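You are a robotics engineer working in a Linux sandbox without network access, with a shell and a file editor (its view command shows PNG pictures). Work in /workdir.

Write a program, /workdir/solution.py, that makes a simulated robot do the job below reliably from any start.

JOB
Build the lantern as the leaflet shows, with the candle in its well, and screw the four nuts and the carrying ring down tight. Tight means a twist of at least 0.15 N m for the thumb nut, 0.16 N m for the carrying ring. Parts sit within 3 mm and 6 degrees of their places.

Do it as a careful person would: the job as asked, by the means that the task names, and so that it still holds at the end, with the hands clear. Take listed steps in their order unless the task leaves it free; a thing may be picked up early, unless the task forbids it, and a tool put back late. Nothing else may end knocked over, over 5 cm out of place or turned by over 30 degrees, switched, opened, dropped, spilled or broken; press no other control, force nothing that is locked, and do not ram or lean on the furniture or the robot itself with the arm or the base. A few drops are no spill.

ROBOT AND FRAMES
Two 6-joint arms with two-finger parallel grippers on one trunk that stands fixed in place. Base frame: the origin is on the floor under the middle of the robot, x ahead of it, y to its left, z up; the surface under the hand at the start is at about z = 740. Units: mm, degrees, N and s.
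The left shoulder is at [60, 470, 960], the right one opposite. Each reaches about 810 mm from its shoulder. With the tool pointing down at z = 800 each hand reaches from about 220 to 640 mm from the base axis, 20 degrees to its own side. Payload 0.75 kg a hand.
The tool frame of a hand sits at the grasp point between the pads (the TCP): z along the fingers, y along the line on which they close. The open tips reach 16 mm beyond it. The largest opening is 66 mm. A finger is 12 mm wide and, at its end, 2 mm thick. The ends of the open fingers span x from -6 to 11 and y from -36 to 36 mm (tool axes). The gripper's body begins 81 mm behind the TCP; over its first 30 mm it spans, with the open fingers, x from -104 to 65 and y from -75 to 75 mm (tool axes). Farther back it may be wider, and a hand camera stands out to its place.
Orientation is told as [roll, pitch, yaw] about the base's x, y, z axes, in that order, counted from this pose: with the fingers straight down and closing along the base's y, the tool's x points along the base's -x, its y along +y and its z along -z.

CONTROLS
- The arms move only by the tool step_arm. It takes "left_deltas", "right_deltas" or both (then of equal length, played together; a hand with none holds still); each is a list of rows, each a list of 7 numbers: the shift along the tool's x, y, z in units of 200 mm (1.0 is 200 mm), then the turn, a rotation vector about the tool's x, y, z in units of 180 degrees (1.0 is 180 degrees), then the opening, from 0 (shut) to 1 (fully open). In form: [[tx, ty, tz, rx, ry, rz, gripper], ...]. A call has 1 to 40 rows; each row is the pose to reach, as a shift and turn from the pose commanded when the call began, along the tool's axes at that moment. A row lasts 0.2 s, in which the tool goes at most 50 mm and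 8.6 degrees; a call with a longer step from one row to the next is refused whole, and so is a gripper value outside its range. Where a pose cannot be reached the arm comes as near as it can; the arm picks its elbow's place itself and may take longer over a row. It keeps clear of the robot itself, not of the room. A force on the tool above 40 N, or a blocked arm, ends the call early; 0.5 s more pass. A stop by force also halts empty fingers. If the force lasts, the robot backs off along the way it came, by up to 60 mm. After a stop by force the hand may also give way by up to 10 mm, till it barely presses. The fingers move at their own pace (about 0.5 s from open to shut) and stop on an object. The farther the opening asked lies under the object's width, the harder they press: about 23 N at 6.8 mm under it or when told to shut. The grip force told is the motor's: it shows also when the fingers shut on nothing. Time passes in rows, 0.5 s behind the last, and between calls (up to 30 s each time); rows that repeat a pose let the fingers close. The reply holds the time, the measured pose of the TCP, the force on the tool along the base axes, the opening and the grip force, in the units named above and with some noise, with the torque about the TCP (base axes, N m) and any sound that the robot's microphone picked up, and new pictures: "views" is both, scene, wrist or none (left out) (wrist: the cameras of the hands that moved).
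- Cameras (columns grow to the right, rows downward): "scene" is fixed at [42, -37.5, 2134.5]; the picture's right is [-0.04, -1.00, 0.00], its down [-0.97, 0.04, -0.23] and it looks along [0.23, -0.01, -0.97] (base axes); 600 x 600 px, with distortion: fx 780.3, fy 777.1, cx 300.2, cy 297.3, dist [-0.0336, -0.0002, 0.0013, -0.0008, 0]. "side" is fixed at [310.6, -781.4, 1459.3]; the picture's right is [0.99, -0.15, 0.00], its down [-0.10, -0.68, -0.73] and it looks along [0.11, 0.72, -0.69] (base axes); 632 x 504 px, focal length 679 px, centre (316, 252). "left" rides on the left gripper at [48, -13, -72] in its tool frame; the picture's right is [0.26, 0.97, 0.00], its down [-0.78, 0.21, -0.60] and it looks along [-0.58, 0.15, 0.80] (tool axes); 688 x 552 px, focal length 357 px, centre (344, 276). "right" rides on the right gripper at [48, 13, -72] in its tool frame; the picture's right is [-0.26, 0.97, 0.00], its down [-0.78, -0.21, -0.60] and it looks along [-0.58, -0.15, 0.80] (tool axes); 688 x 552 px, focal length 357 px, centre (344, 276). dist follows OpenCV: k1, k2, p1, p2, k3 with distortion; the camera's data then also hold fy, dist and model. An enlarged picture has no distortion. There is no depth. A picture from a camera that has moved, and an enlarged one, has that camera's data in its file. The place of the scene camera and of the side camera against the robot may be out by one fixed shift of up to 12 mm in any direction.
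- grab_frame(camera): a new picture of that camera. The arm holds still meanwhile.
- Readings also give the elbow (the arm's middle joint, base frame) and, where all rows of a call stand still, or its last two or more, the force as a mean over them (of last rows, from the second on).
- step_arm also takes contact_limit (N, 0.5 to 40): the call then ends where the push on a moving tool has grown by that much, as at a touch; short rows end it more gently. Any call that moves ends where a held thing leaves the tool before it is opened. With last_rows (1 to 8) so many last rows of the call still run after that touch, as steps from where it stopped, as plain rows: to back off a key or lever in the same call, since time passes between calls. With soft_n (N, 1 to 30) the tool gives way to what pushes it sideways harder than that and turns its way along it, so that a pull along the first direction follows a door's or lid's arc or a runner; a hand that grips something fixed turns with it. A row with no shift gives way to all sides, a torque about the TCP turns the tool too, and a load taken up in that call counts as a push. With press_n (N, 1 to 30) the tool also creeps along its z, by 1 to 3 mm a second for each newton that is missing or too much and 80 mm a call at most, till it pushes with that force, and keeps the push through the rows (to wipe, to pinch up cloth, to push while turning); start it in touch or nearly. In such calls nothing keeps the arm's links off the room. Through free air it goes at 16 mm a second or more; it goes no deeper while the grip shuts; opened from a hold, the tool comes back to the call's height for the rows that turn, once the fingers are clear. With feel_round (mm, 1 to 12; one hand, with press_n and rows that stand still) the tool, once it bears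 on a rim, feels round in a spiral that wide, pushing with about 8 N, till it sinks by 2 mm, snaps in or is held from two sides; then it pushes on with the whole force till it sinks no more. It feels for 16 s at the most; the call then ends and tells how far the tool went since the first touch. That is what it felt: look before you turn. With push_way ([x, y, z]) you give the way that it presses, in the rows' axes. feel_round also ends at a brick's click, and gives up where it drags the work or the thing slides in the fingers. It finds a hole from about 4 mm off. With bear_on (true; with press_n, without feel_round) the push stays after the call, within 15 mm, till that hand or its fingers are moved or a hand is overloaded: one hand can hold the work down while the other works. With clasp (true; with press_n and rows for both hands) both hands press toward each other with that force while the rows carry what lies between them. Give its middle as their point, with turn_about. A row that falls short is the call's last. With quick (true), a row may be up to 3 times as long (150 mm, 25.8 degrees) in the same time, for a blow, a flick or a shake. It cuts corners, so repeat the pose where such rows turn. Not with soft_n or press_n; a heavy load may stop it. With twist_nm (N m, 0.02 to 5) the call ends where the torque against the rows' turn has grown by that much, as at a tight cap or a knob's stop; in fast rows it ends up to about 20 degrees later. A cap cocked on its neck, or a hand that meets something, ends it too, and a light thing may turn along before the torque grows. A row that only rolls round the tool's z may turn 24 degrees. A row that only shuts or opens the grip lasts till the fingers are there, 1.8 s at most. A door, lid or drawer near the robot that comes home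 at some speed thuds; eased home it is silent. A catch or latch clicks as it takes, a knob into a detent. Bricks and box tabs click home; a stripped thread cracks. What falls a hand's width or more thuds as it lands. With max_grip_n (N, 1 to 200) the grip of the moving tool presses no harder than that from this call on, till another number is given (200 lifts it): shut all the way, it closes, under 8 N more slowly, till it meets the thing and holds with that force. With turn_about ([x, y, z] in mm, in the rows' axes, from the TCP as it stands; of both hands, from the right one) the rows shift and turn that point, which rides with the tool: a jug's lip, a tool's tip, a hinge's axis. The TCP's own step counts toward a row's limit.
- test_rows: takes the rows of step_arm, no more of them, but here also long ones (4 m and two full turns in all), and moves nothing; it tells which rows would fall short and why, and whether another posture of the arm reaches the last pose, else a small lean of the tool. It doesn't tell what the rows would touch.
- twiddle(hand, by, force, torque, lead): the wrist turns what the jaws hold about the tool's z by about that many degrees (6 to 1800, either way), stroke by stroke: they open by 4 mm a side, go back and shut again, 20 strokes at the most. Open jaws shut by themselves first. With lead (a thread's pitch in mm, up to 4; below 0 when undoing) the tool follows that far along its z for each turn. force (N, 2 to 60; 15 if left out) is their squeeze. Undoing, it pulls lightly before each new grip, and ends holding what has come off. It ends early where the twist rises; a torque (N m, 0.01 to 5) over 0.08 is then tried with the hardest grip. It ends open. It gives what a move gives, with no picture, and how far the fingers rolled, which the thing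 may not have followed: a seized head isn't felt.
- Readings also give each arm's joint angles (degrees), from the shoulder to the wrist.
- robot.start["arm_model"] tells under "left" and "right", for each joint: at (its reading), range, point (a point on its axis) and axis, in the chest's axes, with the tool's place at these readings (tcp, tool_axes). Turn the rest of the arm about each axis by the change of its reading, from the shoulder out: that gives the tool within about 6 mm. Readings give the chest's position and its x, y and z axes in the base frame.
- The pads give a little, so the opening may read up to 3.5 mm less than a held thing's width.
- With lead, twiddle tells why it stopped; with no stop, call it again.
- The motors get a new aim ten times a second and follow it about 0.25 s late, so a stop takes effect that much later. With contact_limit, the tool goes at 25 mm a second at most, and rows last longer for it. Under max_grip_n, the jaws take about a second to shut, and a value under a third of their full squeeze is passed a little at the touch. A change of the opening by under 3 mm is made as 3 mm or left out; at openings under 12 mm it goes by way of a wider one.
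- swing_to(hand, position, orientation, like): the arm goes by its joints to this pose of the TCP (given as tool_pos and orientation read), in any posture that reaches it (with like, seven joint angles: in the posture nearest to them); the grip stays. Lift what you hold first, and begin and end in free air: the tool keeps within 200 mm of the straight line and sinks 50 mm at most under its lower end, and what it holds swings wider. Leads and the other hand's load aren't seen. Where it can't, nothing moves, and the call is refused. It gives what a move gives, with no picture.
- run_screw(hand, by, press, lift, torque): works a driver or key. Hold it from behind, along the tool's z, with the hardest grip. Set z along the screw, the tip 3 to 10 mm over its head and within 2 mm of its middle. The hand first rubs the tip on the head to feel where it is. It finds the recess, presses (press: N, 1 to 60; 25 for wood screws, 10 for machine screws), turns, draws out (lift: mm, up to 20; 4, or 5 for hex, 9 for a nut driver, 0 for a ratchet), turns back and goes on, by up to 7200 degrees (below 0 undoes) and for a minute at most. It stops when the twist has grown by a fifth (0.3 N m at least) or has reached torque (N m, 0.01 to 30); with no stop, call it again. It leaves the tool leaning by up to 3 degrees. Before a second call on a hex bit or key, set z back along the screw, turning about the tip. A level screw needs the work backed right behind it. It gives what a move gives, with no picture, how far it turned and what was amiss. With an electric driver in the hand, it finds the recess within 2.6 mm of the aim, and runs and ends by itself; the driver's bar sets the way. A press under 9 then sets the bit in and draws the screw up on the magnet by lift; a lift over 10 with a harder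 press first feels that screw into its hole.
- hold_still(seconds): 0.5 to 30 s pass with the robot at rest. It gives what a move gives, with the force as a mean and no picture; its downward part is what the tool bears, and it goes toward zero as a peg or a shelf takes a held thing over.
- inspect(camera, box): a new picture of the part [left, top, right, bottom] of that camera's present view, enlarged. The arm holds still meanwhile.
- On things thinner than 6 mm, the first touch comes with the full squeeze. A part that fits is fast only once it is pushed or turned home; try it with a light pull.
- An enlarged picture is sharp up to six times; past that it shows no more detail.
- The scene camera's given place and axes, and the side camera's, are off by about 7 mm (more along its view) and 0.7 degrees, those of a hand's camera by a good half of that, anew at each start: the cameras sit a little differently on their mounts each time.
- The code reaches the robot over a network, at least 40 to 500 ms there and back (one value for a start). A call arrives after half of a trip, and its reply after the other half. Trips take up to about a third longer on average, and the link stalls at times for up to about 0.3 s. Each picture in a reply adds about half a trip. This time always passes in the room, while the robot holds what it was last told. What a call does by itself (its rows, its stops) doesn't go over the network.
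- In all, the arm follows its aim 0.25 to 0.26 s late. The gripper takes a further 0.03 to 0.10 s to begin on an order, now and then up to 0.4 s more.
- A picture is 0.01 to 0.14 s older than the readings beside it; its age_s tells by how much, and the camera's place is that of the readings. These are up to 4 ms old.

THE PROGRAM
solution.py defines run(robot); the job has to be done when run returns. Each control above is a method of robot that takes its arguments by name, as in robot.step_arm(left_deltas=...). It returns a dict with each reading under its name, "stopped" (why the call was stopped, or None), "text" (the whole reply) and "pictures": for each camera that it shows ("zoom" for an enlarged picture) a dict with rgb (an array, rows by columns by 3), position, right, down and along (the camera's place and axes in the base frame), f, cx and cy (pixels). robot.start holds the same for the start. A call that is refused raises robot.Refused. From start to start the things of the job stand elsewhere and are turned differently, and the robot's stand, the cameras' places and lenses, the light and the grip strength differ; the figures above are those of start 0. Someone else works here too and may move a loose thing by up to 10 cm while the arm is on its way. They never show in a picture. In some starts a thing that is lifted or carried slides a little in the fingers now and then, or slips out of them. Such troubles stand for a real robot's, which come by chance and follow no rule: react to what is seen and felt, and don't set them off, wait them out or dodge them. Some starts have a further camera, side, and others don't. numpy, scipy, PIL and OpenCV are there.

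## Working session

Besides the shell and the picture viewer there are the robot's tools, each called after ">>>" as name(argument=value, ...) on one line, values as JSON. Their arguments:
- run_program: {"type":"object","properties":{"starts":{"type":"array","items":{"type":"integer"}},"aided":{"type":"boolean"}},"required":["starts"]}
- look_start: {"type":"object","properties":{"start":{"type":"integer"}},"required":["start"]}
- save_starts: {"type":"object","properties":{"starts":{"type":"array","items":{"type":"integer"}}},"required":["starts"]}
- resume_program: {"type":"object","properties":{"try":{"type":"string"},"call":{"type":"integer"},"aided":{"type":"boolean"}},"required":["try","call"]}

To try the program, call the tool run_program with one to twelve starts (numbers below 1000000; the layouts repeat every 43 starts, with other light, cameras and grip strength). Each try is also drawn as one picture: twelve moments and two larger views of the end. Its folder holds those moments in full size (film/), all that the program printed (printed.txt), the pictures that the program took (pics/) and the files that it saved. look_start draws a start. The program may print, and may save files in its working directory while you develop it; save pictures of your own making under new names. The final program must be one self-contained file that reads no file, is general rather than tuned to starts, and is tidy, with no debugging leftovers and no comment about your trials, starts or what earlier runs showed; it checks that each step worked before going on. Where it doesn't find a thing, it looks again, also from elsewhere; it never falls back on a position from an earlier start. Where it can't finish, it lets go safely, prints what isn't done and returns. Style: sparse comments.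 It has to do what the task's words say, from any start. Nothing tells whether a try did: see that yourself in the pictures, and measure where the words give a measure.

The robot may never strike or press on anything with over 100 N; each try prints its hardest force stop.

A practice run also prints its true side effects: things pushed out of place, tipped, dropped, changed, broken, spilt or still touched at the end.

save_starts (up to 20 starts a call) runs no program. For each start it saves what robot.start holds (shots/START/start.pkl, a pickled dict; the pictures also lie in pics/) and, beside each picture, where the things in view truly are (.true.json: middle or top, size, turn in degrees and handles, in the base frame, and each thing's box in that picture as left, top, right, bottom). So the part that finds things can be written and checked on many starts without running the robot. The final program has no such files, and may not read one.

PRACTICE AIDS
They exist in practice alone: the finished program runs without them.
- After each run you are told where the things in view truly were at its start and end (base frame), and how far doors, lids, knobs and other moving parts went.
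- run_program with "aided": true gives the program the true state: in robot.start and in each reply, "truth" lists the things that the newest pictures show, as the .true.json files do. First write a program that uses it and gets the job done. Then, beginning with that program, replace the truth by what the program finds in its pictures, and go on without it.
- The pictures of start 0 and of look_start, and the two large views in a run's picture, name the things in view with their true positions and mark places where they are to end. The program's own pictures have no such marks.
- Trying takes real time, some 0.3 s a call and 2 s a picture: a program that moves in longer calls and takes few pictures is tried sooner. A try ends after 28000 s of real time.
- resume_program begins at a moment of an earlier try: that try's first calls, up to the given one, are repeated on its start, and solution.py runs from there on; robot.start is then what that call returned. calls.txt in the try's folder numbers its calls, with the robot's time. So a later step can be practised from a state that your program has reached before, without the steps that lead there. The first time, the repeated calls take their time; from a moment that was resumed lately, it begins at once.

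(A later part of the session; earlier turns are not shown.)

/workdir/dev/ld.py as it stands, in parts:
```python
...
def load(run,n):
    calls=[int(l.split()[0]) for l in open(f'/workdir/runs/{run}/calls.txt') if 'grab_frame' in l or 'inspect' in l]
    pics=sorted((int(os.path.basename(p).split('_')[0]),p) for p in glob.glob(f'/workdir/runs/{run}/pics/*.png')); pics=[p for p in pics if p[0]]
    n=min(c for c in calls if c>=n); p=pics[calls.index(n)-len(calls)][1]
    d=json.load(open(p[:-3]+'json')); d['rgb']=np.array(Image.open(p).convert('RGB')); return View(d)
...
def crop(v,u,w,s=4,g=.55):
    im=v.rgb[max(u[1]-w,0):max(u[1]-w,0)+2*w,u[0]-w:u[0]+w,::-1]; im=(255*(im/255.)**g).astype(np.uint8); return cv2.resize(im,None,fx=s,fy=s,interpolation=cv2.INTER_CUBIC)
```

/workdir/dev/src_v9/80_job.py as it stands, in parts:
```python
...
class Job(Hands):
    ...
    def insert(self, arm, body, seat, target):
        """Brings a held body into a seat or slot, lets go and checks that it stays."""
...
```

```bash
cd /workdir && cat dev/src/45_find.py
```

```text
# ---------------------------------------------------------------- finding things

# Bounds on log(green), log(red / blue) and log(red / green), all against the table's grey.
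BROWN, WOOD = ((-1.6, 0.07, 0.05), (-0.42, 0.42, 0.25)), ((-0.5, 0.24, 0.06), (0.4, 0.65, 0.23))
FLAME = ((-1, 0.66, 0.15), (0.5, 1.2, 0.33))
WHITE, GREY = ((0.08, -0.16, -0.08), (1, 0.14, 0.06)), ((-0.55, -0.07, -0.04), (0.18, 0.08, 0.04))
COLOURS = {"base": BROWN, "roof": BROWN, "board": WOOD, "rack": WOOD, "leaflet": WHITE, "post": WHITE, "pane": WHITE,
           "candle": ((-0.25, 0.085, -0.02), (0.7, 0.27, 0.085)), "cowl": ((-2.5, 0.55, 0.36), (0.6, 1.7, 0.85)),
           "nut": ((-1.8, 0.68, 0.08), (0.9, 2.4, 0.35)), "ring": ((-4, -0.3, -0.15), (-0.58, 0.07, 0.05))}
AREA = ((150, -760), (800, 640))


def grid(lo, hi, step, z=TABLE):
    x, y = np.meshgrid(np.arange(lo[0], hi[0], step), np.arange(lo[1], hi[1], step), indexing="ij")
    return np.dstack([x, y, np.full(x.shape, z, float)])


def resting(kind, turn):
    R = rot(turn)
    return pose(-(SHAPES[kind].points @ R[2]).min() * Z, R)


def ways_to_rest(kind):
    """A part's stable poses on a table, the usual one first, each with the turn after which it looks the same."""
    turns = {"base": [((0, 0, 0), 90)], "board": [((0, 0, 0), 90)], "rack": [((0, 0, 0), 180)],
             "roof": [((0, 0, 0), 90)], "pane": [((90, 0, 0), 180)],
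             "post": [((0, 0, 0), 90), ((90, 0, 0), 180)], "ring": [((104, 0, 0), 360), ((0, 0, 0), 180)],
             "candle": [((0, 0, 0), 0), ((90, 0, 0), 360)], "cowl": [((0, 0, 0), 0), ((180, 0, 0), 0)],
             "nut": [((0, 0, 0), 0), ((180, 0, 0), 0), ((90, 0, 0), 360)]}
    return [(resting(kind, turn), period) for turn, period in turns[kind]]


def level(T, ways, z=TABLE):
    """The stable pose at the height z that is nearest to T."""
    rest = min((r for r, _ in ways), key=lambda r: abs(lean_of(r) - lean_of(T)))
    k = 2 if 30 < lean_of(rest) < 150 else 0
    yaw = np.degrees(np.arctan2(T[1, k], T[0, k]) - np.arctan2(rest[1, k], rest[0, k]))
    return flat(*T[:2, 3], z, yaw) @ rest


class Sight:
    """A picture with its camera, and what of the table it shows."""

    def __init__(self, world, view, camera, enlarge=None, grey=None):
        self.world, self.view, self.camera, self.enlarge = world, view, camera, enlarge
        self.grey = self.table_colour() if grey is None else grey
        r, g, b = np.log((view.soft + 2) / (self.grey + 2)).transpose(2, 0, 1)
        self.tones = np.dstack([g, r - b, r - g])

    def table_colour(self):
        P = grid((250, -400), (650, 400), 8).reshape(-1, 3)
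        colours = self.view.lookup(self.view.soft, self.pixels(P[self.shows(P)]))
        colours = colours if len(colours) > 200 else self.view.soft[::4, ::4].reshape(-1, 3)
        plain = (colours[:, 1] > 75) & (np.ptp(colours, axis=1) < 0.18 * colours[:, 1])
        return np.median(colours[plain] if plain.any() else colours, 0)

    def pixels(self, P):
        return self.view.pixels(apply(inv(self.camera.T), P))

    def shows(self, P, but=()):
        return self.world.unhidden(self.view, apply(inv(self.camera.T), P), self.world.screens(self.camera, but))

    def mask(self, bounds):
        return ((self.tones > bounds[0]) & (self.tones < bounds[1])).all(2).astype(np.float32)

    def unexplained(self, kind):
        """Where the kind's colour shows and no known thing of that colour accounts for it."""
        mask = self.mask(COLOURS[kind])
        known = [(T, s) for b in self.world.bodies if COLOURS[b.kind] == COLOURS[kind] for T, s in b.solids()]
        known += [(T, s) for arm in self.world.arms.values() for T, s in arm.solids()] + [(np.eye(4), PLATFORM)]
        for T, solid in known:
            P = apply(inv(self.camera.T) @ T, solid.points)
            if P[:, 2].min() > 5:
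                outline = cv2.convexHull(np.clip(self.view.pixels(P), -5000, 5000).astype(np.int32))
                cv2.fillConvexPoly(mask, outline, 0)
        return mask

    def blobs(self, kind, ways, area, relief):
        """For each way and turn of a part, the places where it would best cover its colour: on the table, or on a relief."""
        view, shape = self.view, SHAPES[kind]
        own, table = self.unexplained(kind), self.mask(GREY)
        solids = shape.solids if kind == "ring" else shape.solids[:1]
        size = 2 * max(s.radius for s in solids)
        inner = np.vstack([s.middle + 0.8 * (s.skin(size / 7) - s.middle) for s in solids])
        inner = inner[rng.permutation(len(inner))[:70]]
        hull, middle = np.vstack([s.points for s in solids]), shape.middle
        places = grid(*area, np.clip(size / 16, 2.5, 16)).reshape(-1, 3)
        if relief:
            places[:, 2] = relief.height(places, 2)
        places = places[apply(inv(self.camera.T), places)[:, 2] > 30]
        places = places[view.inside(self.pixels(places), -view.w / 4)]
        if not len(places):
            return []
        scale = view.f[0] / np.median(norm(places - self.camera.p))
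        if kind == "ring":
            own *= cv2.morphologyEx(self.tones[..., 0], cv2.MORPH_BLACKHAT, np.ones(2 * [int(17 * scale) * 2 + 3])) > 0.3
        near = cv2.blur(own, (max(3, int(size * scale * 0.7)),) * 2)
        outward = np.array([heading(a)[:2] for a in range(0, 360, 24)])
        found = []
        for rest, period in ways:
            at = places[view.lookup(near, self.pixels(places + apply(rest, middle)[2] * Z)) > 0.12]
            for yaw in np.arange(-period / 2, period / 2, 10) if period else [0]:
                T = flat(0, 0, 0, yaw) @ shifted(rest, -apply(rest, middle) * (1, 1, 0))
                uv = self.pixels(at[:, None] + apply(T, inner))
                seen = view.inside(uv, 0)
                score = (view.lookup(own, uv) * seen).sum(1) / np.maximum(seen.sum(1), 0.7 * len(inner))
                best = np.argsort(-score)[:400]
                uv = self.pixels(at[best, None] + apply(T, hull))
                corners = np.take_along_axis(uv, (uv @ outward.T).argmax(1)[..., None], 1)
                uv = corners + (1.5 + 3 * scale) * outward
                spill = view.lookup(own, uv).mean(1)
                ground = np.maximum(view.lookup(table, uv).mean(1), 0.6 * (1 - spill) * (relief is not None))
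                score = score[best] * (0.45 + 0.55 * ground) - 0.5 * spill
                found.append([(score[k], at[best[k]], T) for k in np.argsort(-score) if score[k] > 0.2])
        return found

    def close_up(self, bodies):
        """An enlarged picture of the bodies, if the camera is far from them."""
        if self.enlarge is None:
            return self.view
        uv = self.pixels(np.vstack([apply(b.T, b.shape.points) for b in bodies]))
        half = int(np.clip(np.ptp(uv, axis=0).max() / 2 + 14, 55, 220))
        u, v = np.clip((uv.min(0) + uv.max(0)) / 2, half, (self.view.w - half, self.view.h - half)).astype(int).tolist()
        return self.enlarge([u - half, v - half, u + half, v + half])

    def confirms(self, body, least=0.6, near=None):
        group = body.load()
        return self.world.measure(self.close_up(group), self.camera, group, least, noise=ROUGH_NOISE, near=near).good

    def finds_in(self, body, seats):
        """Looks for a lost body in some seats or slots."""
        for seat in seats:
            body.put(seat.local @ flat(0, 0, 4 * seat.thread), seat.parent, (0.7, 0.7, 2.5, 0.7, 0.7, 2))
            body.found = True
            if body.kind == "ring":
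                self.world.rewind(self.close_up([body]), self.camera, body)
            if self.confirms(body, 0.7):
                return True
        body.forget()
        return False

    def track(self, body):
        """Finds a body by its edges, with all that stands on it, when it was pushed away or came down on something."""
        start, trials, ways = body.T, [], ways_to_rest(body.kind)
        for shift, askew in product(grid((-90, -90), (91, 91), 45, 0).reshape(-1, 3), (0, 1)):
            body.rest(shifted(level(start, ways), shift + 8 * askew * Z), 40, 20)
            body.nudge(0, 0, 3 * askew, 6 * askew)
            fit = self.world.fit(self.view, self.camera, body.load(), ROUGH_NOISE, (20, 12))
            trials.append((fit.hits / (fit.count + 15) - 0.05 * askew, body.T @ twist(fit.x)))
        T = max(trials, key=lambda t: t[0])[1]
        lowest = apply(T, body.shape.points)[:, 2].min()
        body.rest(shifted(T, (TABLE - lowest) * Z) if lean_of(T) > 2.5 else level(T, ways), 20, 10)
        if self.confirms(body, near=(4, 4)):
            return True
        body.rest(start, 6, 4)
        return False
    def ranked(self, body, blobs, relief, near):
        """Some blobs' poses for a body, fitted to the edges, with their scores and the best first."""
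        trials, group = [], body.load()
        for score, place, T in blobs:
            T = shifted(T, place)
            body.rest(T, 40, 30)
            buried = relief and np.mean(relief.room(apply(T, body.shape.skin)[:, None], 0) < -3) > 0.12
            if not buried and self.shows(apply(T, body.shape.points), group + self.world.parts["pane"]).mean() > 0.3:
                fit = self.world.fit(self.view, self.camera, group, ROUGH_NOISE, near)
                trials.append((score + fit.hits / (fit.count + 10), T @ twist(fit.x) if fit.share > 0.5 else T, place[2]))
        return sorted(trials, key=lambda t: -t[0])

    def glow(self, T):
        """How well a flame shows where a candle at T has it. One that does not show points away."""
        flame = self.view.lookup(self.mask(FLAME), self.pixels(apply(T, np.outer((65, 68, 71), Z))))
        return flame.mean() + 0.1 * T[:3, 2] @ unit(T[:3, 3] - self.camera.p)

    def identifies(self, body, ways, relief):
        """Tells in which of some ways a body lies, near its estimate."""
        close = Sight(self.world, self.close_up([body]), self.camera, grey=self.grey)
        area = body.middle[:2] + np.outer((-1, 1), 2 * [8 + 0.4 * body.shape.radius])
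        body.forget()
        blobs = [best[0] for best in close.blobs(body.kind, ways, area, relief) if best]
        for score, T, z in close.ranked(body, blobs, relief, (3, 6))[:1]:
            body.rest(level(T, ways, z), 40, 30)
            if score > (1.32 if body.kind == "ring" else 1.1) and close.confirms(body, near=(3, 5)):
                body.rest(level(body.T, ways, z))
                if body.kind == "candle" and lean_of(body.T) > 30:
                    body.rest(max((body.T, body.T @ pose(62 * Z, rot(180 * Y))), key=close.glow))
                return True
        body.forget()
        return False

    def discover(self, body, ways, area, relief):
        """Looks for a body that is not yet found, by its colour first and then by its edges."""
        blobs, apart = [], 1.2 * body.shape.solids[0].radius
        for blob in sorted(sum(self.blobs(body.kind, ways, area, relief), []), key=lambda blob: -blob[0]):
            if len(blobs) < 8 and all(norm(blob[1] - other[1]) > apart for other in blobs):
                blobs.append(blob)
        for score, T, z in self.ranked(body, blobs, relief, (6, 6))[:3]:
            body.rest(level(T, ways, z), 40, 30)
            if score > 0.7 and (self.identifies(body, ways, relief) if len(ways) > 1 else self.confirms(body, near=(5, 8))):
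                return True
        body.forget()
        return False

    def table_front(self):
        """How near to the robot the table is seen to come."""
        nearest = min(apply(b.T, b.shape.points)[:, 0].min() for b in self.world.bodies)
        P = grid((150, -380), (nearest + 8, 380), 3)[::-1]
        seen = self.shows(P.reshape(-1, 3)).reshape(P.shape[:2])
        tone = self.view.lookup(self.tones[..., 0], self.pixels(P))
        for k in range(2, len(P) - 2):
            both = seen[k - 2:k + 3].all(0)
            if both.sum() < 30 or np.median(np.ptp(tone[k - 2:k + 3, both], axis=0)) > 0.06:
                return min(P[k, 0, 0], nearest)
        return min(170, nearest)

    def find_leaflet(self):
        """It stands behind the parts and faces the robot."""
        leaflet, white = self.world.one("leaflet"), self.mask(WHITE)
        places = np.array([b.p for b in self.world.bodies])
        inner = leaflet.shape.middle + 0.95 * (leaflet.shape.solids[0].skin(25) - leaflet.shape.middle)
        trials = []
        for x in (20, 90, 160):
            for y in (-100, 0, 100, 200):
                leaflet.rest(flat(places[:, 0].max() + x, self.world.one("base").p[1] + y, TABLE), 200, 15)
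                fit = self.world.fit(self.view, self.camera, [leaflet], near=(40, 9))
                T = leaflet.T @ twist(fit.x)
                trials.append((fit.hits / (fit.count + 15) + 0.5 * self.view.lookup(white, self.pixels(apply(T, inner))).mean(), T))
        score, T = max(trials, key=lambda t: t[0])
        leaflet.rest(flat(*T[:2, 3], TABLE, yaw_of(T)), 4, 1)
        if score < 0.6:
            leaflet.forget()
        return leaflet.found
```

```bash
cd /workdir && grep -n "nut" dev/src/20_shapes.py dev/src/60_plan.py dev/src/40_world.py; cat dev/ld.py dev/mv; W=260 dev/lg 038_start74 155 215 -s | head -70; grep -h "true.*t[1-9][0-9]" runs/0*/log.txt | grep -E "nut" | grep -oE "z7[0-9.]+ y-?[0-9]+ t[0-9]+" | awk '{print $1,$3}' | sort | uniq -c | sort -rn | head -20
```

```text
dev/src/20_shapes.py:208:def nut_shape():
dev/src/20_shapes.py:280:          "roof": roof_shape(), "pane": pane_shape(), "nut": nut_shape(), "cowl": cowl_shape(),
dev/src/60_plan.py:89:    "nut": Grasps(20.5, ROUND, STEEP, [((0, 0, 7), 0), ((0, 0, 9), 1)]),
dev/src/60_plan.py:100:    "nut": [Grasps(20.5, ROUND, FLAT + both_ways(120, 133, 141, 160)[1:] + [180],
dev/src/40_world.py:112:        turn = 0.4 if self.kind in ("nut", "cowl") else 1.0
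dev/src/40_world.py:156:        self.bite = {"ring": 1.3, "nut": 2.5, "candle": 2.5}.get(kind, 4.5)
dev/src/40_world.py:158:        self.thread, self.tight = kind in ("nut", "ring"), False
dev/src/40_world.py:213:        self.parts = {kind: [Body(self, kind) for _ in range(4 if kind in ("post", "pane", "nut") else 1)]
dev/src/40_world.py:222:            "nut": [Seat("nut", base, flat(50 * a, 50 * b, 147), 0, 10) for a, b in CORNERS],
import sys,re; sys.path.insert(0,'/workdir/dev')
from hj import *
from PIL import Image
def load(run,n):
    calls=[int(l.split()[0]) for l in open(f'/workdir/runs/{run}/calls.txt') if 'grab_frame' in l or 'inspect' in l]
    pics=sorted((int(os.path.basename(p).split('_')[0]),p) for p in glob.glob(f'/workdir/runs/{run}/pics/*.png')); pics=[p for p in pics if p[0]]
    n=min(c for c in calls if c>=n); p=pics[calls.index(n)-len(calls)][1]
    d=json.load(open(p[:-3]+'json')); d['rgb']=np.array(Image.open(p).convert('RGB')); return View(d)
def ck(run,n):
    job=pickle.load(open(f'/workdir/runs/{run}/ck{n}.pkl','rb'))
    return upgrade(job)
def crop(v,u,w,s=4,g=.55):
    im=v.rgb[max(u[1]-w,0):max(u[1]-w,0)+2*w,u[0]-w:u[0]+w,::-1]; im=(255*(im/255.)**g).astype(np.uint8); return cv2.resize(im,None,fx=s,fy=s,interpolation=cv2.INTER_CUBIC)
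#!/bin/bash
# mv RUN cols scale n... : montage of the first overlay at or after each call number
r=/workdir/runs/$1; c=$2; s=$3; shift 3; f=()
for n in "$@"; do for k in $(seq $n $((n+30))); do p=$(printf "$r/v%04d.jpg" $k); [ -f $p ] && { f+=($p); break; }; done; done
python3 /workdir/dev/mont.py /workdir/view/a.png $c $s "${f[@]}"
#155  R 2r [0,0,0,0,0,0,32] -> t241.7 [298.8,26.4,843.3] [-4.1,-8,78.3] F[0.44,0.78,1.07] M[-0.02,0.04,0.01] gap 32.3 g0.2
#156  R 6r [-13.4,-6.7,-75.7,0.6,-1.4,0.9,32] -> t243.5 [299.5,25,903.6] [-4.2,-7.7,77.6] F[0.7,1.1,-2.4] M[0.09,-0.03,0.01] gap 32.3 g0.1
LOOK r v157 base+:0.93/154 post:0.90/113 | miss [-1.3,0.4,0.3,0.2,0.5,0] true [298,30,819] z759.0 y-108 t0
CHECKPOINT 157 t243.5 post
> install post
> search 
PLAN post right cost 2.7 tilt 12/12 camz -0.21 w22 spot [0,0,62] to [391,4,759]
#158  R 15r [210.6,-332.9,15.9,13.1,3,70.6,40] -> t247.5 [582.5,-248.4,898] [-3.4,-12.1,5.4] F[-0.6,0.4,1.3] M[-0.06,0.09,0.03] gap 40.3 g0.0
LOOK r v159 roof:0.98/45 post:0.79/129 | at [579.6,-244.8,810] y91 true [580,-250,810] z750.0 y90 t0
#160  R 5r [16.4,8.1,65.9,0.1,-0.3,-2.1,40] -> t249.4 [578.9,-244.7,830.3] [-3.8,-12.1,7.2] F[-0.3,0,1.4] M[-0.01,0.07,0.01] gap 40.3 g0.1
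#161  R 3r [-1.1,-4.7,4.9,0.4,-0.2,0.1,40] -> t250.6 [579.9,-246.9,825.7] [-4.6,-12.2,7.6] F[-0.9,-0.5,1.7] M[-0.03,0.06,0.03] gap 40.3 g0.0
#162  R 2r [0,0,0,0,0,0,0] -> t251.8 [580.1,-247,825.4] [-4.5,-12.2,7.5] F[-1.22,-0.32,2.22] M[-0.01,0.07,0] gap 21.4 g26.8
#163  R 4r [-13.5,-1.7,-47.7,-0.6,-1.3,0.3,0] -> t253.2 [579.3,-247.4,853.1] [-4.6,-11.8,7.6] F[0.5,0,-2] M[0.03,-0.06,-0.02] gap 21.4 g27.0
#164  R 17r [124.5,255.5,-173.9,-14,-2.6,-69.1,0] -> t257.2 [408.5,-14.4,1002.3] [-4.6,-9.5,72.9] F[-0.6,-0.1,-0.2] M[-0.05,0,0.01] gap 0.0 g19.6
! heard: thud | stopped in row 15 (right hand): the held thing left the tool; the commanded pose is now the measured one
TROUBLE the arm was stopped on its way
> recover
> free_hands
#165  R 1r [0,0,0,0,0,0,0] -> t258.0 [408.5,-14.4,1002.3] [-4.6,-9.5,72.9] F[0.08,0.43,0.01] M[-0.06,0,-0.01] gap 0.0 g20.1
#166  R 2r [0,0,0,0,0,0,12] -> t259.2 [408.5,-14.4,1002.3] [-4.6,-9.5,72.9] F[-0.06,0.05,0.24] M[-0.01,0.01,-0.01] gap 12.0 g0.1
#167  R 5r [3.4,1.5,-46.7,-0.3,0.5,0.8,12] -> t260.8 [401.3,-23.8,1049.1] [-4.3,-9.2,72] F[-2.9,-3.1,-1.4] M[0.07,-0.09,0] gap 12.0 g0.0
#168  R 26r [668.2,49,-185.3,15.6,11.1,90,12] -> t266.6 [128.2,-661.5,1113.3] [-5.6,-6.7,-19.6] F[1,-1.7,1.2] M[0.08,-0.03,-0.02] gap 12.0 g0.1
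> install post
> search 
IDENTIFY post True [510,-94,751] lean 90 v172 post:0.82/150 true [511,-98,751] z740.0 y-125 t90
DISCOVER post True [510,-94,751] post:0.82/150
> examine post
#173  R 22r [-76.2,556.7,68.8,-13,-11.8,-63.2,66] -> t276.2 [395.6,-179.9,995.2] [-5.1,-12.8,45.3] F[-0.4,0.8,1.1] M[-0.06,0.06,-0.02] gap 65.5 g0.1
LOOK r v174 base+:0.88/276 roof:0.75/84
IDENTIFY post True [509,-94,751] lean 90 v174 post:0.81/129 true [511,-98,751] z740.0 y-125 t90
PLAN post right cost 2.0 tilt 12/12 camz -0.21 w22 spot [0,0,62] to [266,-63,759]
#175  R 8r [-106,-123,132.6,8.6,3.3,39.2,40] -> t281.0 [580.8,-179.1,893.1] [-4.8,-12.3,5.7] F[-4.6,-2.6,-0.4] M[0.04,-0.06,0.04] gap 39.5 g0.0
LOOK r v176 roof:1.00/40 post:0.76/98 | at [579.4,-175.1,809.8] y1 true [580,-180,810] z750.0 y0 t0
#177  R 5r [14.9,5.9,66.4,-0.5,-0.3,-1.7,40] -> t283.0 [582.1,-176.3,829.2] [-4.2,-12.7,7] F[0.1,0.3,0.8] M[-0.05,0.05,0] gap 39.5 g0.1
#178  R 3r [-1.6,-0.7,-2.7,-0.1,-0.7,-0.1,40] -> t284.2 [582,-178,824.7] [-4.4,-13,7.3] F[1.7,1.6,0.3] M[-0.01,0.06,-0.04] gap 39.5 g0.1
#179  R 2r [0,0,0,0,0,0,0] -> t285.4 [581.6,-178.7,824.9] [-4.7,-12.8,7.4] F[-1.54,-0.54,-0.02] M[0.09,-0.08,-0.01] gap 21.4 g27.2
#180  R 4r [-11.2,-2.2,-42.7,-0.2,-0.5,0,0] -> t286.8 [580.9,-179.1,852] [-5.4,-12,7.4] F[1.4,1,-1.5] M[0.01,-0.14,-0.01] gap 21.4 g26.6
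#181  R 17r [260.6,136.4,-190.7,2.7,-1.4,18.5,0] -> t290.8 [269,-66,985.6] [-2.3,-16.6,-11.6] F[0.7,0.7,0.4] M[-0.07,0.08,-0.01] gap 21.3 g26.7
LOOK r v182 base+:0.89/315 post:0.82/104 | miss [-2,-0.8,150.2,0.8,-2.4,-0.1] true [263,-66,969] z909.0 y-18 t3 B[331,-33,819] y163 t0
> enter right post post
#183  R 2r [-3.9,1.7,6.1,0.5,2.4,-0.4,0] -> t292.2 [274.4,-67.7,979.9] [-2.9,-14.6,-11.3] F[-0.8,-3.3,-0.6] M[0.04,-0.02,0.02] gap 21.3 g27.3
#184  R 2r [0.6,1.5,1.3,0,0.3,-0,0] -> t293.2 [274.4,-65.5,977.7] [-2.9,-14,-11.3] F[-1.1,-2.8,-1.4] M[0.05,0.03,-0.01] gap 21.3 g27.3
#185  R 16r [5.4,-1.8,11.2,0.9,0.1,-0.5,0] -> t297.0 [277.4,-63.8,972.7] [-2.6,-14.5,-11.5] F[1,-0.2,5.1] M[0.23,-0.12,0.03] gap 21.4 g26.7
LOOK r v186 base+:0.91/305 post:0.79/103 | miss [2,2.7,138,-0.5,0.4,-0.1] true [271,-64,957] z897.0 y-17 t1 B[331,-33,819] y163 t0
#187  R 4r [-10.4,2.7,-30,-2.5,-0.8,0.9,0] -> t298.8 [278.3,-62,987.1] [-2.6,-14.5,-11.9] F[0.5,-0.8,-1.6] M[0.08,-0.03,0.05] gap 21.4 g27.7
LOOK r v188 base+:0.91/305 post:0.81/104 | miss [2.4,4.6,152.1,-0.4,0.4,-0.1] true [272,-62,971] z911.0 y-18 t1 B[331,-33,819] y163 t0
#189  R 2r [6.5,-5.9,11.8,-0.2,-0.7,0,0] -> t300.1 [274.4,-66.6,976.3] [-2.3,-15.1,-11.9] F[1.8,3.9,0.4] M[-0.05,0.04,-0.02] gap 21.4 g26.8
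#190  R 2r [1.8,-0.2,-1.2,-0.2,0.4,-0.6,0] -> t301.1 [272.7,-67.3,976.5] [-2.1,-15.2,-11.4] F[0.7,2.4,-0.7] M[-0.01,0.03,-0.04] gap 21.4 g27.1
#191  R 15r [2,-1.3,18.3,2.2,0.3,0.1,0] -> t304.7 [272.2,-67.3,972.8] [-2.4,-14.9,-11.3] F[-0.8,-1.5,4.4] M[0.09,-0.02,0] gap 21.4 g26.8
LOOK r v192 base+:0.89/318 post:0.77/104 | miss [-1.7,-2.4,138.3,-0.1,0,0.3] true [265,-68,957] z897.0 y-17 t0 B[331,-33,819] y163 t0
#193  R 9r [0.2,1.5,1.5,-0.1,0.3,-0.1,0] -> t307.5 [275,-66.1,968.5] [-2.3,-14.7,-11.7] F[-0.9,0.6,0.7] M[0.08,-0.06,0.01] gap 21.4 g26.7
LOOK r v194 base+:0.89/313 post:0.79/104 | miss [0.6,-0.3,133.8,-0.1,0.2,-0.1] true [268,-66,953] z893.0 y-18 t0 B[331,-33,819] y163 t0
#195  R 9r [0.8,-0,4.4,-0,-0,0,0] -> t310.2 [274.2,-66,963.3] [-2.3,-14.7,-11.7] F[0,-0.2,0.7] M[0.13,-0.06,0.03] gap 21.4 g26.9
LOOK r v196 base+:0.89/314 post:0.77/103 | miss [-0,-0.4,128.8,-0.1,0.3,-0.3] true [268,-66,948] z888.0 y-18 t0 B[331,-33,819] y163 t0
> lower right post post 
#197  R {'contact_limit': 14} 12r [32.9,9,115.2,-1.1,-0.1,-1.3,0] -> t316.3 [274.1,-64.1,844.7] [-2.2,-14.6,-10.4] F[-0.9,-0.8,1.2] M[-0.05,0.03,-0.02] gap 21.4 g26.6
LOOK r v198 base+:0.82/219 post:0.77/92 | miss [0.6,0.7,10.6,0,-0.1,0.3] true [268,-65,829] z769.0 y-18 t0 B[331,-33,819] y163 t0
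#199  R 21r [0.7,1.9,3.2,-0.1,0,-0.5,0] -> t321.4 [273.1,-64,838.2] [-1.9,-14.1,-9.9] F[-1.5,-3.7,0.6] M[0.12,0.18,-0.02] gap 21.4 g27.1
LOOK r v200 base+:0.80/216 post:0.84/85 | miss [0,0.3,4,0.2,-0.2,1.2] true [268,-65,823] z763.0 y-17 t0 B[331,-32,819] y162 t0
#201  R 2r [0,0,0,0,0,0,26] -> t323.0 [273.9,-64.2,838.6] [-2,-14.4,-9.9] F[-0.74,-2.46,0.65] M[0.08,0.02,0.04] gap 26.4 g0.1
#202  R 13r [-0.4,0.1,-1.4,-0.2,0.3,0.3,26] -> t326.2 [274,-63.8,839.3] [-2.1,-14.4,-9.9] F[-0.5,-2.9,-0.1] M[0.07,-0.01,0.04] gap 26.4 g0.0
#203  R 2r [-0.4,-0.4,4.8,0.2,0.5,1.5,26] -> t327.3 [272.8,-63.6,836.8] [-1.9,-13.8,-11] F[-1,-1.6,-0.1] M[-0.09,-0.02,0] gap 26.4 g0.1
#204  R 2r [0,0,0,0,0,0,0] -> t328.3 [272.8,-63.5,836.7] [-1.8,-13.8,-11.4] F[-0.83,-1.58,2.83] M[-0.13,0.15,0] gap 21.2 g26.7
LOOK r v205 base+:0.85/195 post:0.71/83 | miss [-0.5,0.5,0.2,0,0.1,0.5] true [268,-64,819] z759.0 y-18 t0 B[331,-32,819] y162 t0
#206  R 1r [0.1,0,-0,-0,-0,-0,0] -> t330.0 [272.8,-63.5,836.6] [-1.8,-13.8,-11.4] F[-2.5,-1.1,6.2] M[-0.11,0.11,-0.03] gap 21.2 g26.6
#207  R 2r [0,0,0,0,0,0,32] -> t331.2 [273.3,-62.4,836.4] [-1.5,-13.8,-11.4] F[-0.56,-0.69,2.03] M[-0.03,0.03,-0.01] gap 32.2 g0.1
#208  R 6r [-20.9,0.2,-83.1,-1.4,-0.5,0.9,32] -> t332.9 [274.7,-63.8,907.9] [-1.8,-14.1,-11.7] F[0.3,0.4,-1.7] M[0.06,-0.04,0.03] gap 32.2 g0.0
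LOOK r v209 base+:0.86/357 post:0.91/86 | miss [-0.7,0.7,0.4,0.1,-0.1,-0.3] true [268,-64,819] z759.0 y-17 t0
CHECKPOINT 209 t332.9 post
> install post
    139 z735.0 t47
      9 z736.0 t90
      7 z740.0 t180
      1 z765.0 t103
      1 z762.0 t88
      1 z761.0 t102
      1 z758.0 t37
      1 z756.0 t41
```

```bash
cd /workdir && sed -n 205,226p dev/src/20_shapes.py; sed -n 60,135p dev/src/60_plan.py; cat > /tmp/n82.py <<'E'
import sys; sys.path.insert(0,'/workdir/dev')
from ld import *
ims=[]
for n in (130,138,144,146,175,208,210,242):
    v=load('038_start82',n)
    r,g,b=np.log(v.rgb+2.).transpose(2,0,1); m=((r-b)>.6)&((r-g)<.35)
    m=cv2.blur(m.astype(np.float32),(31,31)); y,x=np.unravel_index(m.argmax(),m.shape)
    ims.append(crop(v,(int(np.clip(x,50,638)),int(np.clip(y,50,502))),50,3,.7))
cv2.imwrite('/workdir/view/a.png',np.vstack([np.hstack(ims[:4]),np.hstack(ims[4:])]))
E
python3 /tmp/n82.py; grep -l "z735.0 y.* t47" runs/*/log.txt
```

```text
    return s.done()


def nut_shape():
    s = Shape()
    s.circle(13 * Z, 10, 24)
    s.circle(3 * Z, 10.1, 24, face=-Z)
    s.circle(13 * Z, 3.3, 16, outer=False)
    s.circle(0 * Z, 7, 16, face=-Z)
    s.circle(0 * Z, 3.35, 16, face=-Z, outer=False)
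    s.cylinder((0, 0), 10.2, 5, 11, 3)
    s.cylinder((0, 0), 7, 0.8, 2, 2)
    s.solid(prism(10, 3, 13))
    s.solid(prism(6.9, 0, 3))
    return s.done()


def cowl_shape():
    s = Shape()
    s.circle(9 * Z, 27, 36)
    s.circle(0 * Z, 27, 36, face=-Z)
    s.circle(16 * Z, 3.75, 12, outer=False)
            held.append(spot @ flat(0, 0, 0, yaw) @ G)
            costs.append(cost + abs(lean) + abs(turn))
        self.taken, self.held, self.costs = map(np.array, (taken, held, costs))


def both_ways(*tilts):
    return [0] + [sign * t for t in tilts for sign in (1, -1)]


def hoop_spots():
    """Where the hoop of a lying ring can be pinched."""
    rest = ways_to_rest("ring")[0][0]
    for angle in range(-100, 101, 25):
        out = rot(angle * Y) @ Z
        x, y, z = apply(rest, 28.7 * Z + 15 * out)
        across = rest[:3, :3] @ out
        for height in (3.6, 5.2, 7):
            yield inv(rest) @ flat(x, y, height, np.degrees(np.arctan2(-across[0], across[1]))), 3 + abs(height - z + 1) / 2


ROUND, SQUARE = range(0, 360, 15), range(0, 360, 90)
STEEP, FLAT = both_ways(12, 22, 31, 39, 46, 52), both_ways(45, 55, 65, 78, 90, 106)[1:]
GRASPS = {
    "post": Grasps(22, SQUARE, STEEP, [((0, 0, 62), 0), ((0, 0, 78), 0.5), ((0, 0, 95), 1.5), ((0, 0, 106), 3)]),
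    "pane": Grasps(3, (0, 180), STEEP + [57, -57], [((0, 0, 76), 0), ((0, 0, 84), 0.5), ((0, 0, 92), 2), ((0, 0, 102), 4)]
                   + [((x, 0, z), z / 12) for x in (-22, 22) for z in (84, 102)], clearance=11),
    "candle": Grasps(44, ROUND, STEEP, [((0, 0, 42), 0), ((0, 0, 51), 0.7)], clearance=8),
    "roof": Grasps(34, SQUARE, STEEP, [((0, 0, 27), 0), ((0, 0, 33), 1)]),
    "cowl": Grasps(54, ROUND, STEEP, [((0, 0, 3.6), 0), ((0, 0, 5.2), 0.3), ((0, 0, 7.5), 1.5)]),
    "nut": Grasps(20.5, ROUND, STEEP, [((0, 0, 7), 0), ((0, 0, 9), 1)]),
    "ring": Grasps(24, (0, 180), STEEP, [((0, 0, 5), 0), ((0, 0, 7), 0.5)]),
    "base": Grasps(5.5, ROUND, STEEP, [((0, 0, 128), 0)], clearance=11),
}
FAR_PANE = Grasps(3, (0, 180), both_ways(39, 46, 55)[1:], [((x, 0, z), 10) for x in (-32, 32) for z in (92, 102)],
                  list(product(both_ways(4), both_ways(5))), 16)
ROLLED = [side + roll for side in (90, 270) for roll in both_ways(11, 22, 33)]
LYING_GRASPS = {
    "post": [Grasps(22, (90, 270), FLAT, [((0, 0, 60), 1), ((0, 0, 75), 0), ((0, 0, 100), 1)],
                    [(0, turn) for turn in both_ways(14, 28)], deeper=3)],
    "candle": [Grasps(44, ROUND, FLAT, [((0, 0, 40), 0)], clearance=8, deeper=8)],
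    "nut": [Grasps(20.5, ROUND, FLAT + both_ways(120, 133, 141, 160)[1:] + [180],
                   [((0, 0, 7.5), 0), ((0, 0, 5), 1)], deeper=1),
            Grasps(13, (0, 180), STEEP, [(pose(6.5 * Z, rot(-90 * X)), 4)], [(0, 0), (0, 15), (0, -15)], 10)],
    "ring": [Grasps(24, ROLLED, FLAT + [122, -122, 138, -138], [((0, 0, 6), 0)], clearance=12, deeper=4.5),
             Grasps(6, (0, 180), STEEP, hoop_spots(), clearance=6.5)],
}


class Move:
    """One way to take a part to a pose."""

    def __init__(self, cost, arm, grasps, k, target):
        self.cost, self.arm, self.target = cost, arm, target
        self.taken, self.held, self.width, self.opening = grasps.taken[k], grasps.held[k], grasps.width, grasps.opening


def grasps_for(body, T):
    """The grasps for a body at T. Only the first set suits a move to its seat."""
    if lean_of(T) < 30:
        return [GRASPS[body.kind]] + [FAR_PANE] * (body.kind == "pane")
    return LYING_GRASPS.get(body.kind, [])


def standoff(body, T, tool):
    """How far above its grasp the hand is clear of a body at T."""
    return max(30.0, apply(T, body.shape.points)[:, 2].max() + 14 - apply(tool, TIP * Z)[..., 2])


def upright(arm, points):
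    """Poses of a hand that points straight down, with its pads at the points and its wrist not rolled."""
    out = unit((points - shoulder(arm.hand)) * (1, 1, 0))
    T = np.zeros(out.shape[:-1] + (4, 4))
    T[..., :3, 0], T[..., :3, 1], T[..., :3, 2], T[..., :3, 3], T[..., 3, 3] = -out, np.cross(Z, out), -Z, points + PAD[2] * Z, 1
    return T


runs/038_start82/log.txt
```

View /workdir/view/a.png

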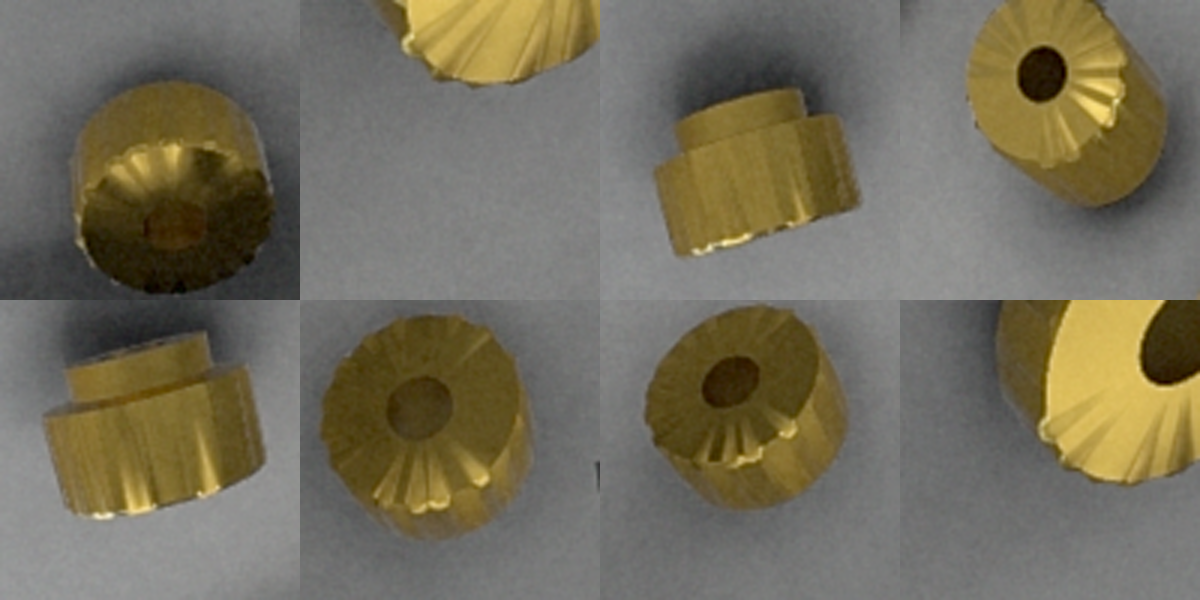

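```bash
cd /workdir && cat dev/src/50_arm.py; sed -n 1,58p dev/src/60_plan.py; ls runs/038_start82/film; grep -n "PLATFORM" dev/src/*.py
```

```text
# ---------------------------------------------------------------- the arms

FRICTION = np.array([0.15, 0.65, 0.3, 0.15, 0.2, 0.2])
STIFFNESS = np.array([43, 265, 227, 78, 37, 10.4])
LOWEST = np.array([-150, -95, 25, -110, 12, -165])
HIGHEST = np.array([150, 68.5, 170, 110, 121, 165])
PARKED = np.array([-70.0, -35, 110, 0, 95, -50])
FLEX = np.array([0.3, 0.3, 0.3, 0.06, 0.06, 0.06])


def between(A, B, t):
    return pose(A[:3, 3] + t * (B[:3, 3] - A[:3, 3]), A[:3, :3] @ rot(t * rotvec(inv(A) @ B)))


def strides(arms, a, b):
    """The aims that lead from a to b in rows that are short enough."""
    x = np.array([untwist(inv(forward(arm.hand, p)) @ forward(arm.hand, q)) for arm, p, q in zip(arms, a, b)])
    ends = np.linspace(a, b, 2 + int(max(norm(x[:, :3]).max() / 46, norm(x[:, 3:]).max() / 8)))
    return [b] if len(ends) == 2 else [aim for p, q in zip(ends, ends[1:]) for aim in strides(arms, p, q)]


def play(paths, free=True, **options):
    """Takes arms along paths of joint readings, leading each joint by its friction. Returns why they stopped, if so."""
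    arms = list(paths)
    count = max(map(len, paths.values()))
    todo = [np.array([paths[arm][min(k, len(paths[arm]) - 1)] for arm in arms]) for k in range(count)]
    while todo:
        start = before = np.array([arm.q for arm in arms])
        aims = [np.array([arm.aim for arm in arms])]
        lead = aims[0] - start
        while todo and len(aims) < 36:
            lead = np.clip(lead + 4 * (todo[0] - before), -FRICTION, FRICTION)
            before = todo.pop(0)
            aims += strides(arms, aims[-1], before + lead)
        if len(aims) > 41:
            todo.insert(0, before)
        aims = np.array(aims[1:41])
        rows = {arm.hand + "_deltas": arm.rows(aims[:, k]) for k, arm in enumerate(arms)}
        reply = arms[0].robot.step_arm(**rows, **options)
        for k, arm in enumerate(arms):
            arm.read(reply)
            arm.aim = arm.q.copy() if reply["stopped"] else aims[-1, k]
            if free and not reply["stopped"]:
                lag = arm.aim - arm.q
                stuck = lag - np.clip(lag, -1.3 * FRICTION, 1.3 * FRICTION)
                arm.aim = arm.aim - np.where(abs(arm.q - start[k]) > 0.15, 0.7 * (lag - lead[k]), stuck)
        if reply["stopped"]:
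            return reply["stopped"]
    return None


class Arm:
    def __init__(self, robot, world, hand):
        self.robot, self.world, self.hand = robot, world, hand
        read = self.read_pose(robot.start)
        self.mount = inv(read) @ View(robot.start["pictures"][hand]).told
        self.joints = Joints(world, hand, inverse(hand, read))
        self.wrist = Frame(world, np.eye(4), self.joints, (1.2, 1.2, 0.7, 0.3, 0.3, 0.3))
        self.tool = Frame(world, np.eye(4), self.wrist, FLEX)
        self.camera = Frame(world, self.mount, self.tool, (2.8, 2.8, 4.9, 0.25, 0.25, 0.25))
        self.aim = self.q.copy()
        self.read(robot.start)
        self.opening, self.width, self.view = MAX_GAP, 0.0, None
        world.arms[hand] = self

    @property
    def q(self):
        return self.joints.q

    @property
    def T(self):
        return self.tool.T

    @property
    def held(self):
        return next((b for b in self.world.bodies if b.parent is self.tool), None)

    @property
    def parked(self):
        return abs(self.q - PARKED).max() < 8

    @property
    def gripping(self):
        return self.opening == 0 and max(self.width - 4.5, 0.6) < self.gap < self.width + 2.5

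    def read_pose(self, reply):
        turn = Rotation.from_euler("xyz", reply[self.hand + "_orientation"], degrees=True)
        return pose(reply[self.hand + "_tool_pos"], turn.as_matrix() @ TOOL_DOWN)

    def read(self, reply):
        self.gap = reply[self.hand + "_finger_gap"]
        self.force = np.array(reply.get(self.hand + "_mean force", reply[self.hand + "_contact_force"]))
        self.torque = reply[self.hand + "_moment"][2]
        self.arrive(self.read_pose(reply), np.delete(reply[self.hand + "_joint angles"], 2))
        return reply

    def arrive(self, read, near):
        q = inverse(self.hand, read, near)
        keep, at = np.exp(-norm(q - self.q) / 40), self.tool.at
        self.world.P[at] *= keep
        self.world.P[:, at] *= keep
        self.tool.loosen(FLEX * np.sqrt(1 - keep ** 2))
        self.tool.local = twist(keep * untwist(self.tool.local))
        self.joints.q = q
        self.joints.correct(0)

    def picture(self):
        self.view = View(self.robot.grab_frame(camera=self.hand)["pictures"][self.hand])
        self.arrive(self.view.told @ inv(self.mount), self.q)
        return self.view

    def sight_fingers(self, view):
        """Fixes the camera's place on the hand by the fingertips in its picture."""
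        H = self.tool.jacobian_in(self.camera)
        cov = H @ self.world.P @ H.T + FIT_NOISE
        edges = self.world.edges(view, [(fingertips_shape(self.gap), np.eye(4))], [])
        fit = match(view, inv(self.camera.local), edges, cov, cov)
        if fit.share > 0.7:
            self.world.absorb(H, cov, fit.x, fit.info)
        return fit.share > 0.7

    def fingers(self, T):
        return [(T @ pose(side * self.gap / 2 * Y), solid) for side, solid in FINGERS.items()]

    def solids(self, q=None):
        q = self.q if q is None else q
        T, points, limbs = self.pose_at(q), chain(self.hand, q + self.joints.offsets)[2], []
        for a, b in (points[1:3], points[2:4]):
            z = unit(b - a)
            y = unit(np.cross(Z, z))
            limbs.append((pose(a, np.array([np.cross(y, z), y, z]).T), LIMB))
        return self.fingers(T) + [(T, s) for s in PALM + [LENS]] + limbs

    def skin(self, q=None):
        return np.vstack([apply(T, solid.skin(20)) for T, solid in self.solids(q)])

    def solve(self, T):
        """The readings at which the tool truly has the pose T."""
        nominal = shifted(inv(self.joints.parent.T) @ T @ inv(self.wrist.local @ self.tool.local), shoulder(self.hand))
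        return inverse(self.hand, nominal) - self.joints.offsets

    def pose_at(self, q):
        flange = shifted(forward(self.hand, q + self.joints.offsets), -shoulder(self.hand))
        return self.joints.parent.T @ flange @ self.wrist.local @ self.tool.local

    def strain(self, T):
        """How awkward each of the poses T is; infinite where the arm cannot take it."""
        q = self.solve(T)
        cost = ((np.maximum(60 - q[..., 2], 0) / 20) ** 2 + (q[..., 3] / 70) ** 2 + ((180 - lean_of(T)) / 28) ** 2
                + (np.maximum(35 - q[..., 4], 0) / 15) ** 2 + (np.maximum(abs(q[..., 5]) - 110, 0) / 35) ** 2
                + (np.maximum(q[..., 1] - 64, 0) / 3) ** 2)
        return np.where(((q > LOWEST) & (q < HIGHEST)).all(-1), cost, np.inf)

    def play(self, path, **options):
        return play({self: path}, **options)

    def rows(self, aims):
        back = inv(forward(self.hand, self.aim))
        return [[*map(float, untwist(back @ forward(self.hand, q)) / (200, 200, 200, 180, 180, 180)),
                 self.opening / MAX_GAP] for q in aims]

    def line(self, T, step=30.0, start=None):
        A = self.T if start is None else start
        x = untwist(inv(A) @ T)
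        n = int(max(1, np.ceil(norm(x[:3]) / step), np.ceil(norm(x[3:]) / min(6, step))))
        return [self.solve(between(A, T, (k + 1) / n)) for k in range(n)]

    def curve(self, corners, step=38.0):
        """Rows along straight pieces in joint space, eased at both ends."""
        qs = np.vstack([np.linspace(a, b, 25)[1:] for a, b in zip([self.q] + corners, corners)])
        qs = np.vstack([self.q, qs])
        poses = [forward(self.hand, q) for q in qs]
        steps = np.array([untwist(inv(A) @ B) for A, B in zip(poses, poses[1:])])
        effort = np.max([norm(steps[:, :3]) / step, norm(steps[:, 3:]) / 7.2, abs(np.diff(qs, axis=0)).max(1) / 14], 0)
        effort = np.r_[0, np.cumsum(effort + 1e-9)]
        pace = np.ones(int(np.ceil(effort[-1])) + 1)
        pace[[0, -1]] = 0.5
        marks = np.cumsum(pace) / pace.sum() * effort[-1]
        return list(np.array([np.interp(marks, effort, q) for q in qs.T]).T)

    def move(self, T, step=30.0, **options):
        path = self.line(T, step)
        return self.play(path + path[-1:], **options)

    def settle(self, T, point=(0, 0, 0), within=0.6, tries=6):
        """Corrects until a point of the tool is within so many mm of where it lies with the tool at T."""
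        for _ in range(tries):
            miss = apply(T, point) - apply(self.T, point)
            if norm(miss * (1, 1, 0.6)) < within and norm(rotvec(inv(self.T) @ T)) < 0.3 + within / 2:
                return True
            if self.move(T):
                break
        return False

    def sway(self, T, point, press, reach, turn=(0, 0), rows=12, lead_in=()):
        """Bears down from T with a force that grows from press[0] to press[1], while a point of the tool
        sways by reach in all directions, rocks by turn[0] and twists by turn[1]."""
        q, at = self.solve(T), apply(T, point)
        _, axes, pivots = chain(self.hand, q + self.joints.offsets)
        J = np.cross(axes, at - pivots) / 1000
        give = np.degrees(J / STIFFNESS[:, None])
        soft = give[:, :2] * np.array([1, 0, 0, 1, 1, 1])[:, None]
        soft = soft @ np.linalg.inv(1000 * np.radians(J[:, :2].T @ soft))
        sink = -give[:, 2] + 0.5 * soft @ (1000 * np.radians(J[:, :2].T @ give[:, 2]))
        spin = np.array([self.solve(turned(T, axis, at)) - q for axis in (X, Y, Z)]).T
        path, phase = list(lead_in), rng.uniform(0, 360)
        for k in range(1, rows + 1):
            force, size = (np.interp(k, (1, rows), x) for x in (press, reach))
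            side = np.sin(k * np.pi / 3) * heading(phase + 11 * k)
            angles = turn[0] * np.cross(side, Z) + turn[1] * np.sin(k * np.pi / 4) * Z
            path.append(q + force * sink + soft @ (size * side[:2]) + spin @ angles)
        return self.play(path + path[-1:], free=False)

    def roll(self, angle, step, **options):
        """Turns the wrist alone; a positive angle tightens."""
        ends = np.linspace(0, angle * SIDE[self.hand], int(abs(angle) / step) + 2)[1:]
        aims = self.aim + np.outer(np.r_[ends, ends[-1]], np.arange(6) == 5)
        reply = self.read(self.robot.step_arm(**{self.hand + "_deltas": self.rows(aims)}, **options))
        self.aim = self.q.copy() if reply["stopped"] else aims[-1]
        return reply["stopped"]

    def bear(self, force):
        """Pushes what the hand holds with about this force."""
        _, axes, pivots = chain(self.hand, self.q + self.joints.offsets)
        levers = np.cross(axes, apply(self.T, PAD) - pivots) / 1000
        self.play([self.q + np.degrees(levers @ force / STIFFNESS)], free=False)

    def twist_felt(self):
        return np.mean([self.read(self.robot.hold_still(seconds=0.5))[self.hand + "_moment"][2] for _ in range(4)])

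    def shut(self, width):
        self.width = width
        self.grip(0)

    def rise(self, height):
        self.move(self.pose_at(raised(self, self.T, self.T[2, 3] + height)), step=15)

    def grip(self, opening):
        self.opening = opening
        self.read(self.robot.step_arm(**{self.hand + "_deltas": self.rows([self.aim] * 2)}))


# ---------------------------------------------------------------- planning

FINGER_SKIN = {side: solid.skin(5) for side, solid in FINGERS.items()}
PALM_SKIN = np.vstack([solid.skin(14) for solid in PALM + [LENS]])
LANTERN = np.vstack([Solid(box((-72, -72, 0), (72, 72, 158))).skin(4), Solid(prism(28, 150, 210)).skin(4)])


def hand_points(gap):
    return np.vstack([P + side * gap / 2 * Y for side, P in FINGER_SKIN.items()] + [PALM_SKIN])


class Relief:
    """The heights of all that stands on the table, widened by a margin."""
    CELL, ORIGIN, SIZE = 2.0, np.array([-300, -1100]), (700, 1100)

    def __init__(self, world, but=(), site=None, walls=np.zeros((0, 3))):
        P = [apply(b.T, b.shape.skin) for b in world.bodies if b not in but and b.parent not in world.tools]
        P = np.vstack(P + [walls + 1000 * Z] + ([] if site is None else [apply(site, LANTERN)]))
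        self.plain, self.widened, self.known = np.full(self.SIZE, TABLE, np.float32), {}, {}
        (x0, x1), (y0, y1) = self.cells(PLATFORM.points[[0, -1]])
        self.plain[x0:x1, y0:y1] = PLATFORM.points[-1, 2] + 28
        np.maximum.at(self.plain, self.cells(P), P[:, 2])

    def cells(self, P):
        at = np.clip((P[..., :2] - self.ORIGIN) / self.CELL, 0, np.array(self.SIZE) - 1).astype(int)
        return at[..., 0], at[..., 1]

    def height(self, P, margin):
        if margin not in self.widened:
            size = 2 * int(round(margin / self.CELL)) + 1
            self.widened[margin] = cv2.dilate(self.plain, cv2.getStructuringElement(cv2.MORPH_ELLIPSE, (size, size)))
        return self.widened[margin][self.cells(P)]

    def room(self, P, margin):
        return (P[..., 2] - self.height(P, margin)).min(-1)

    def crowding(self, T, gap, least=4):
        """How tight it is for a hand at T; infinite with less than the least margin."""
        key = (gap, least, *np.rint(T[:3] * (100, 100, 100, 2)).ravel())
            P = apply(T, hand_points(gap))
            P[-len(PALM_SKIN):, 2] -= 4
            steps = ((least, np.inf), (8, 2.7), (16, 0.7))
            self.known[key] = next((cost for margin, cost in steps if self.room(P, margin) < 0.2), 0)


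class Grasps:
    """Ways to hold a part: the tool's pose in its frame to take it, and once the pads have squared it."""

    def __init__(self, width, yaws, tilts, spots, skews=((0, 0),), clearance=9, deeper=0):
        self.width, self.opening = width, min(width + 2 * clearance, MAX_GAP)
        taken, held, costs = [], [], []
        for (spot, cost), yaw, tilt, (lean, turn) in product(spots, yaws, tilts, skews):
            spot = spot if np.ndim(spot) == 2 else pose(spot)
            G = pose(R=rot(tilt * Y) @ TOOL_DOWN) @ pose(deeper * Z - PAD)
00_0s.png
01_69s.png
02_205s.png
03_351s.png
04_539s.png
05_733s.png
06_1008s.png
07_1541s.png
08_1806s.png
09_1922s.png
10_2232s.png
11_2405s.png
dev/src/20_shapes.py:287:PLATFORM = Solid(box((-400, -640, 700), (168, 640, 836)))
dev/src/40_world.py:261:        found.append((back, PLATFORM, 3))
dev/src/45_find.py:72:        known += [(T, s) for arm in self.world.arms.values() for T, s in arm.solids()] + [(np.eye(4), PLATFORM)]
dev/src/60_plan.py:22:        (x0, x1), (y0, y1) = self.cells(PLATFORM.points[[0, -1]])
dev/src/60_plan.py:23:        self.plain[x0:x1, y0:y1] = PLATFORM.points[-1, 2] + 28
```

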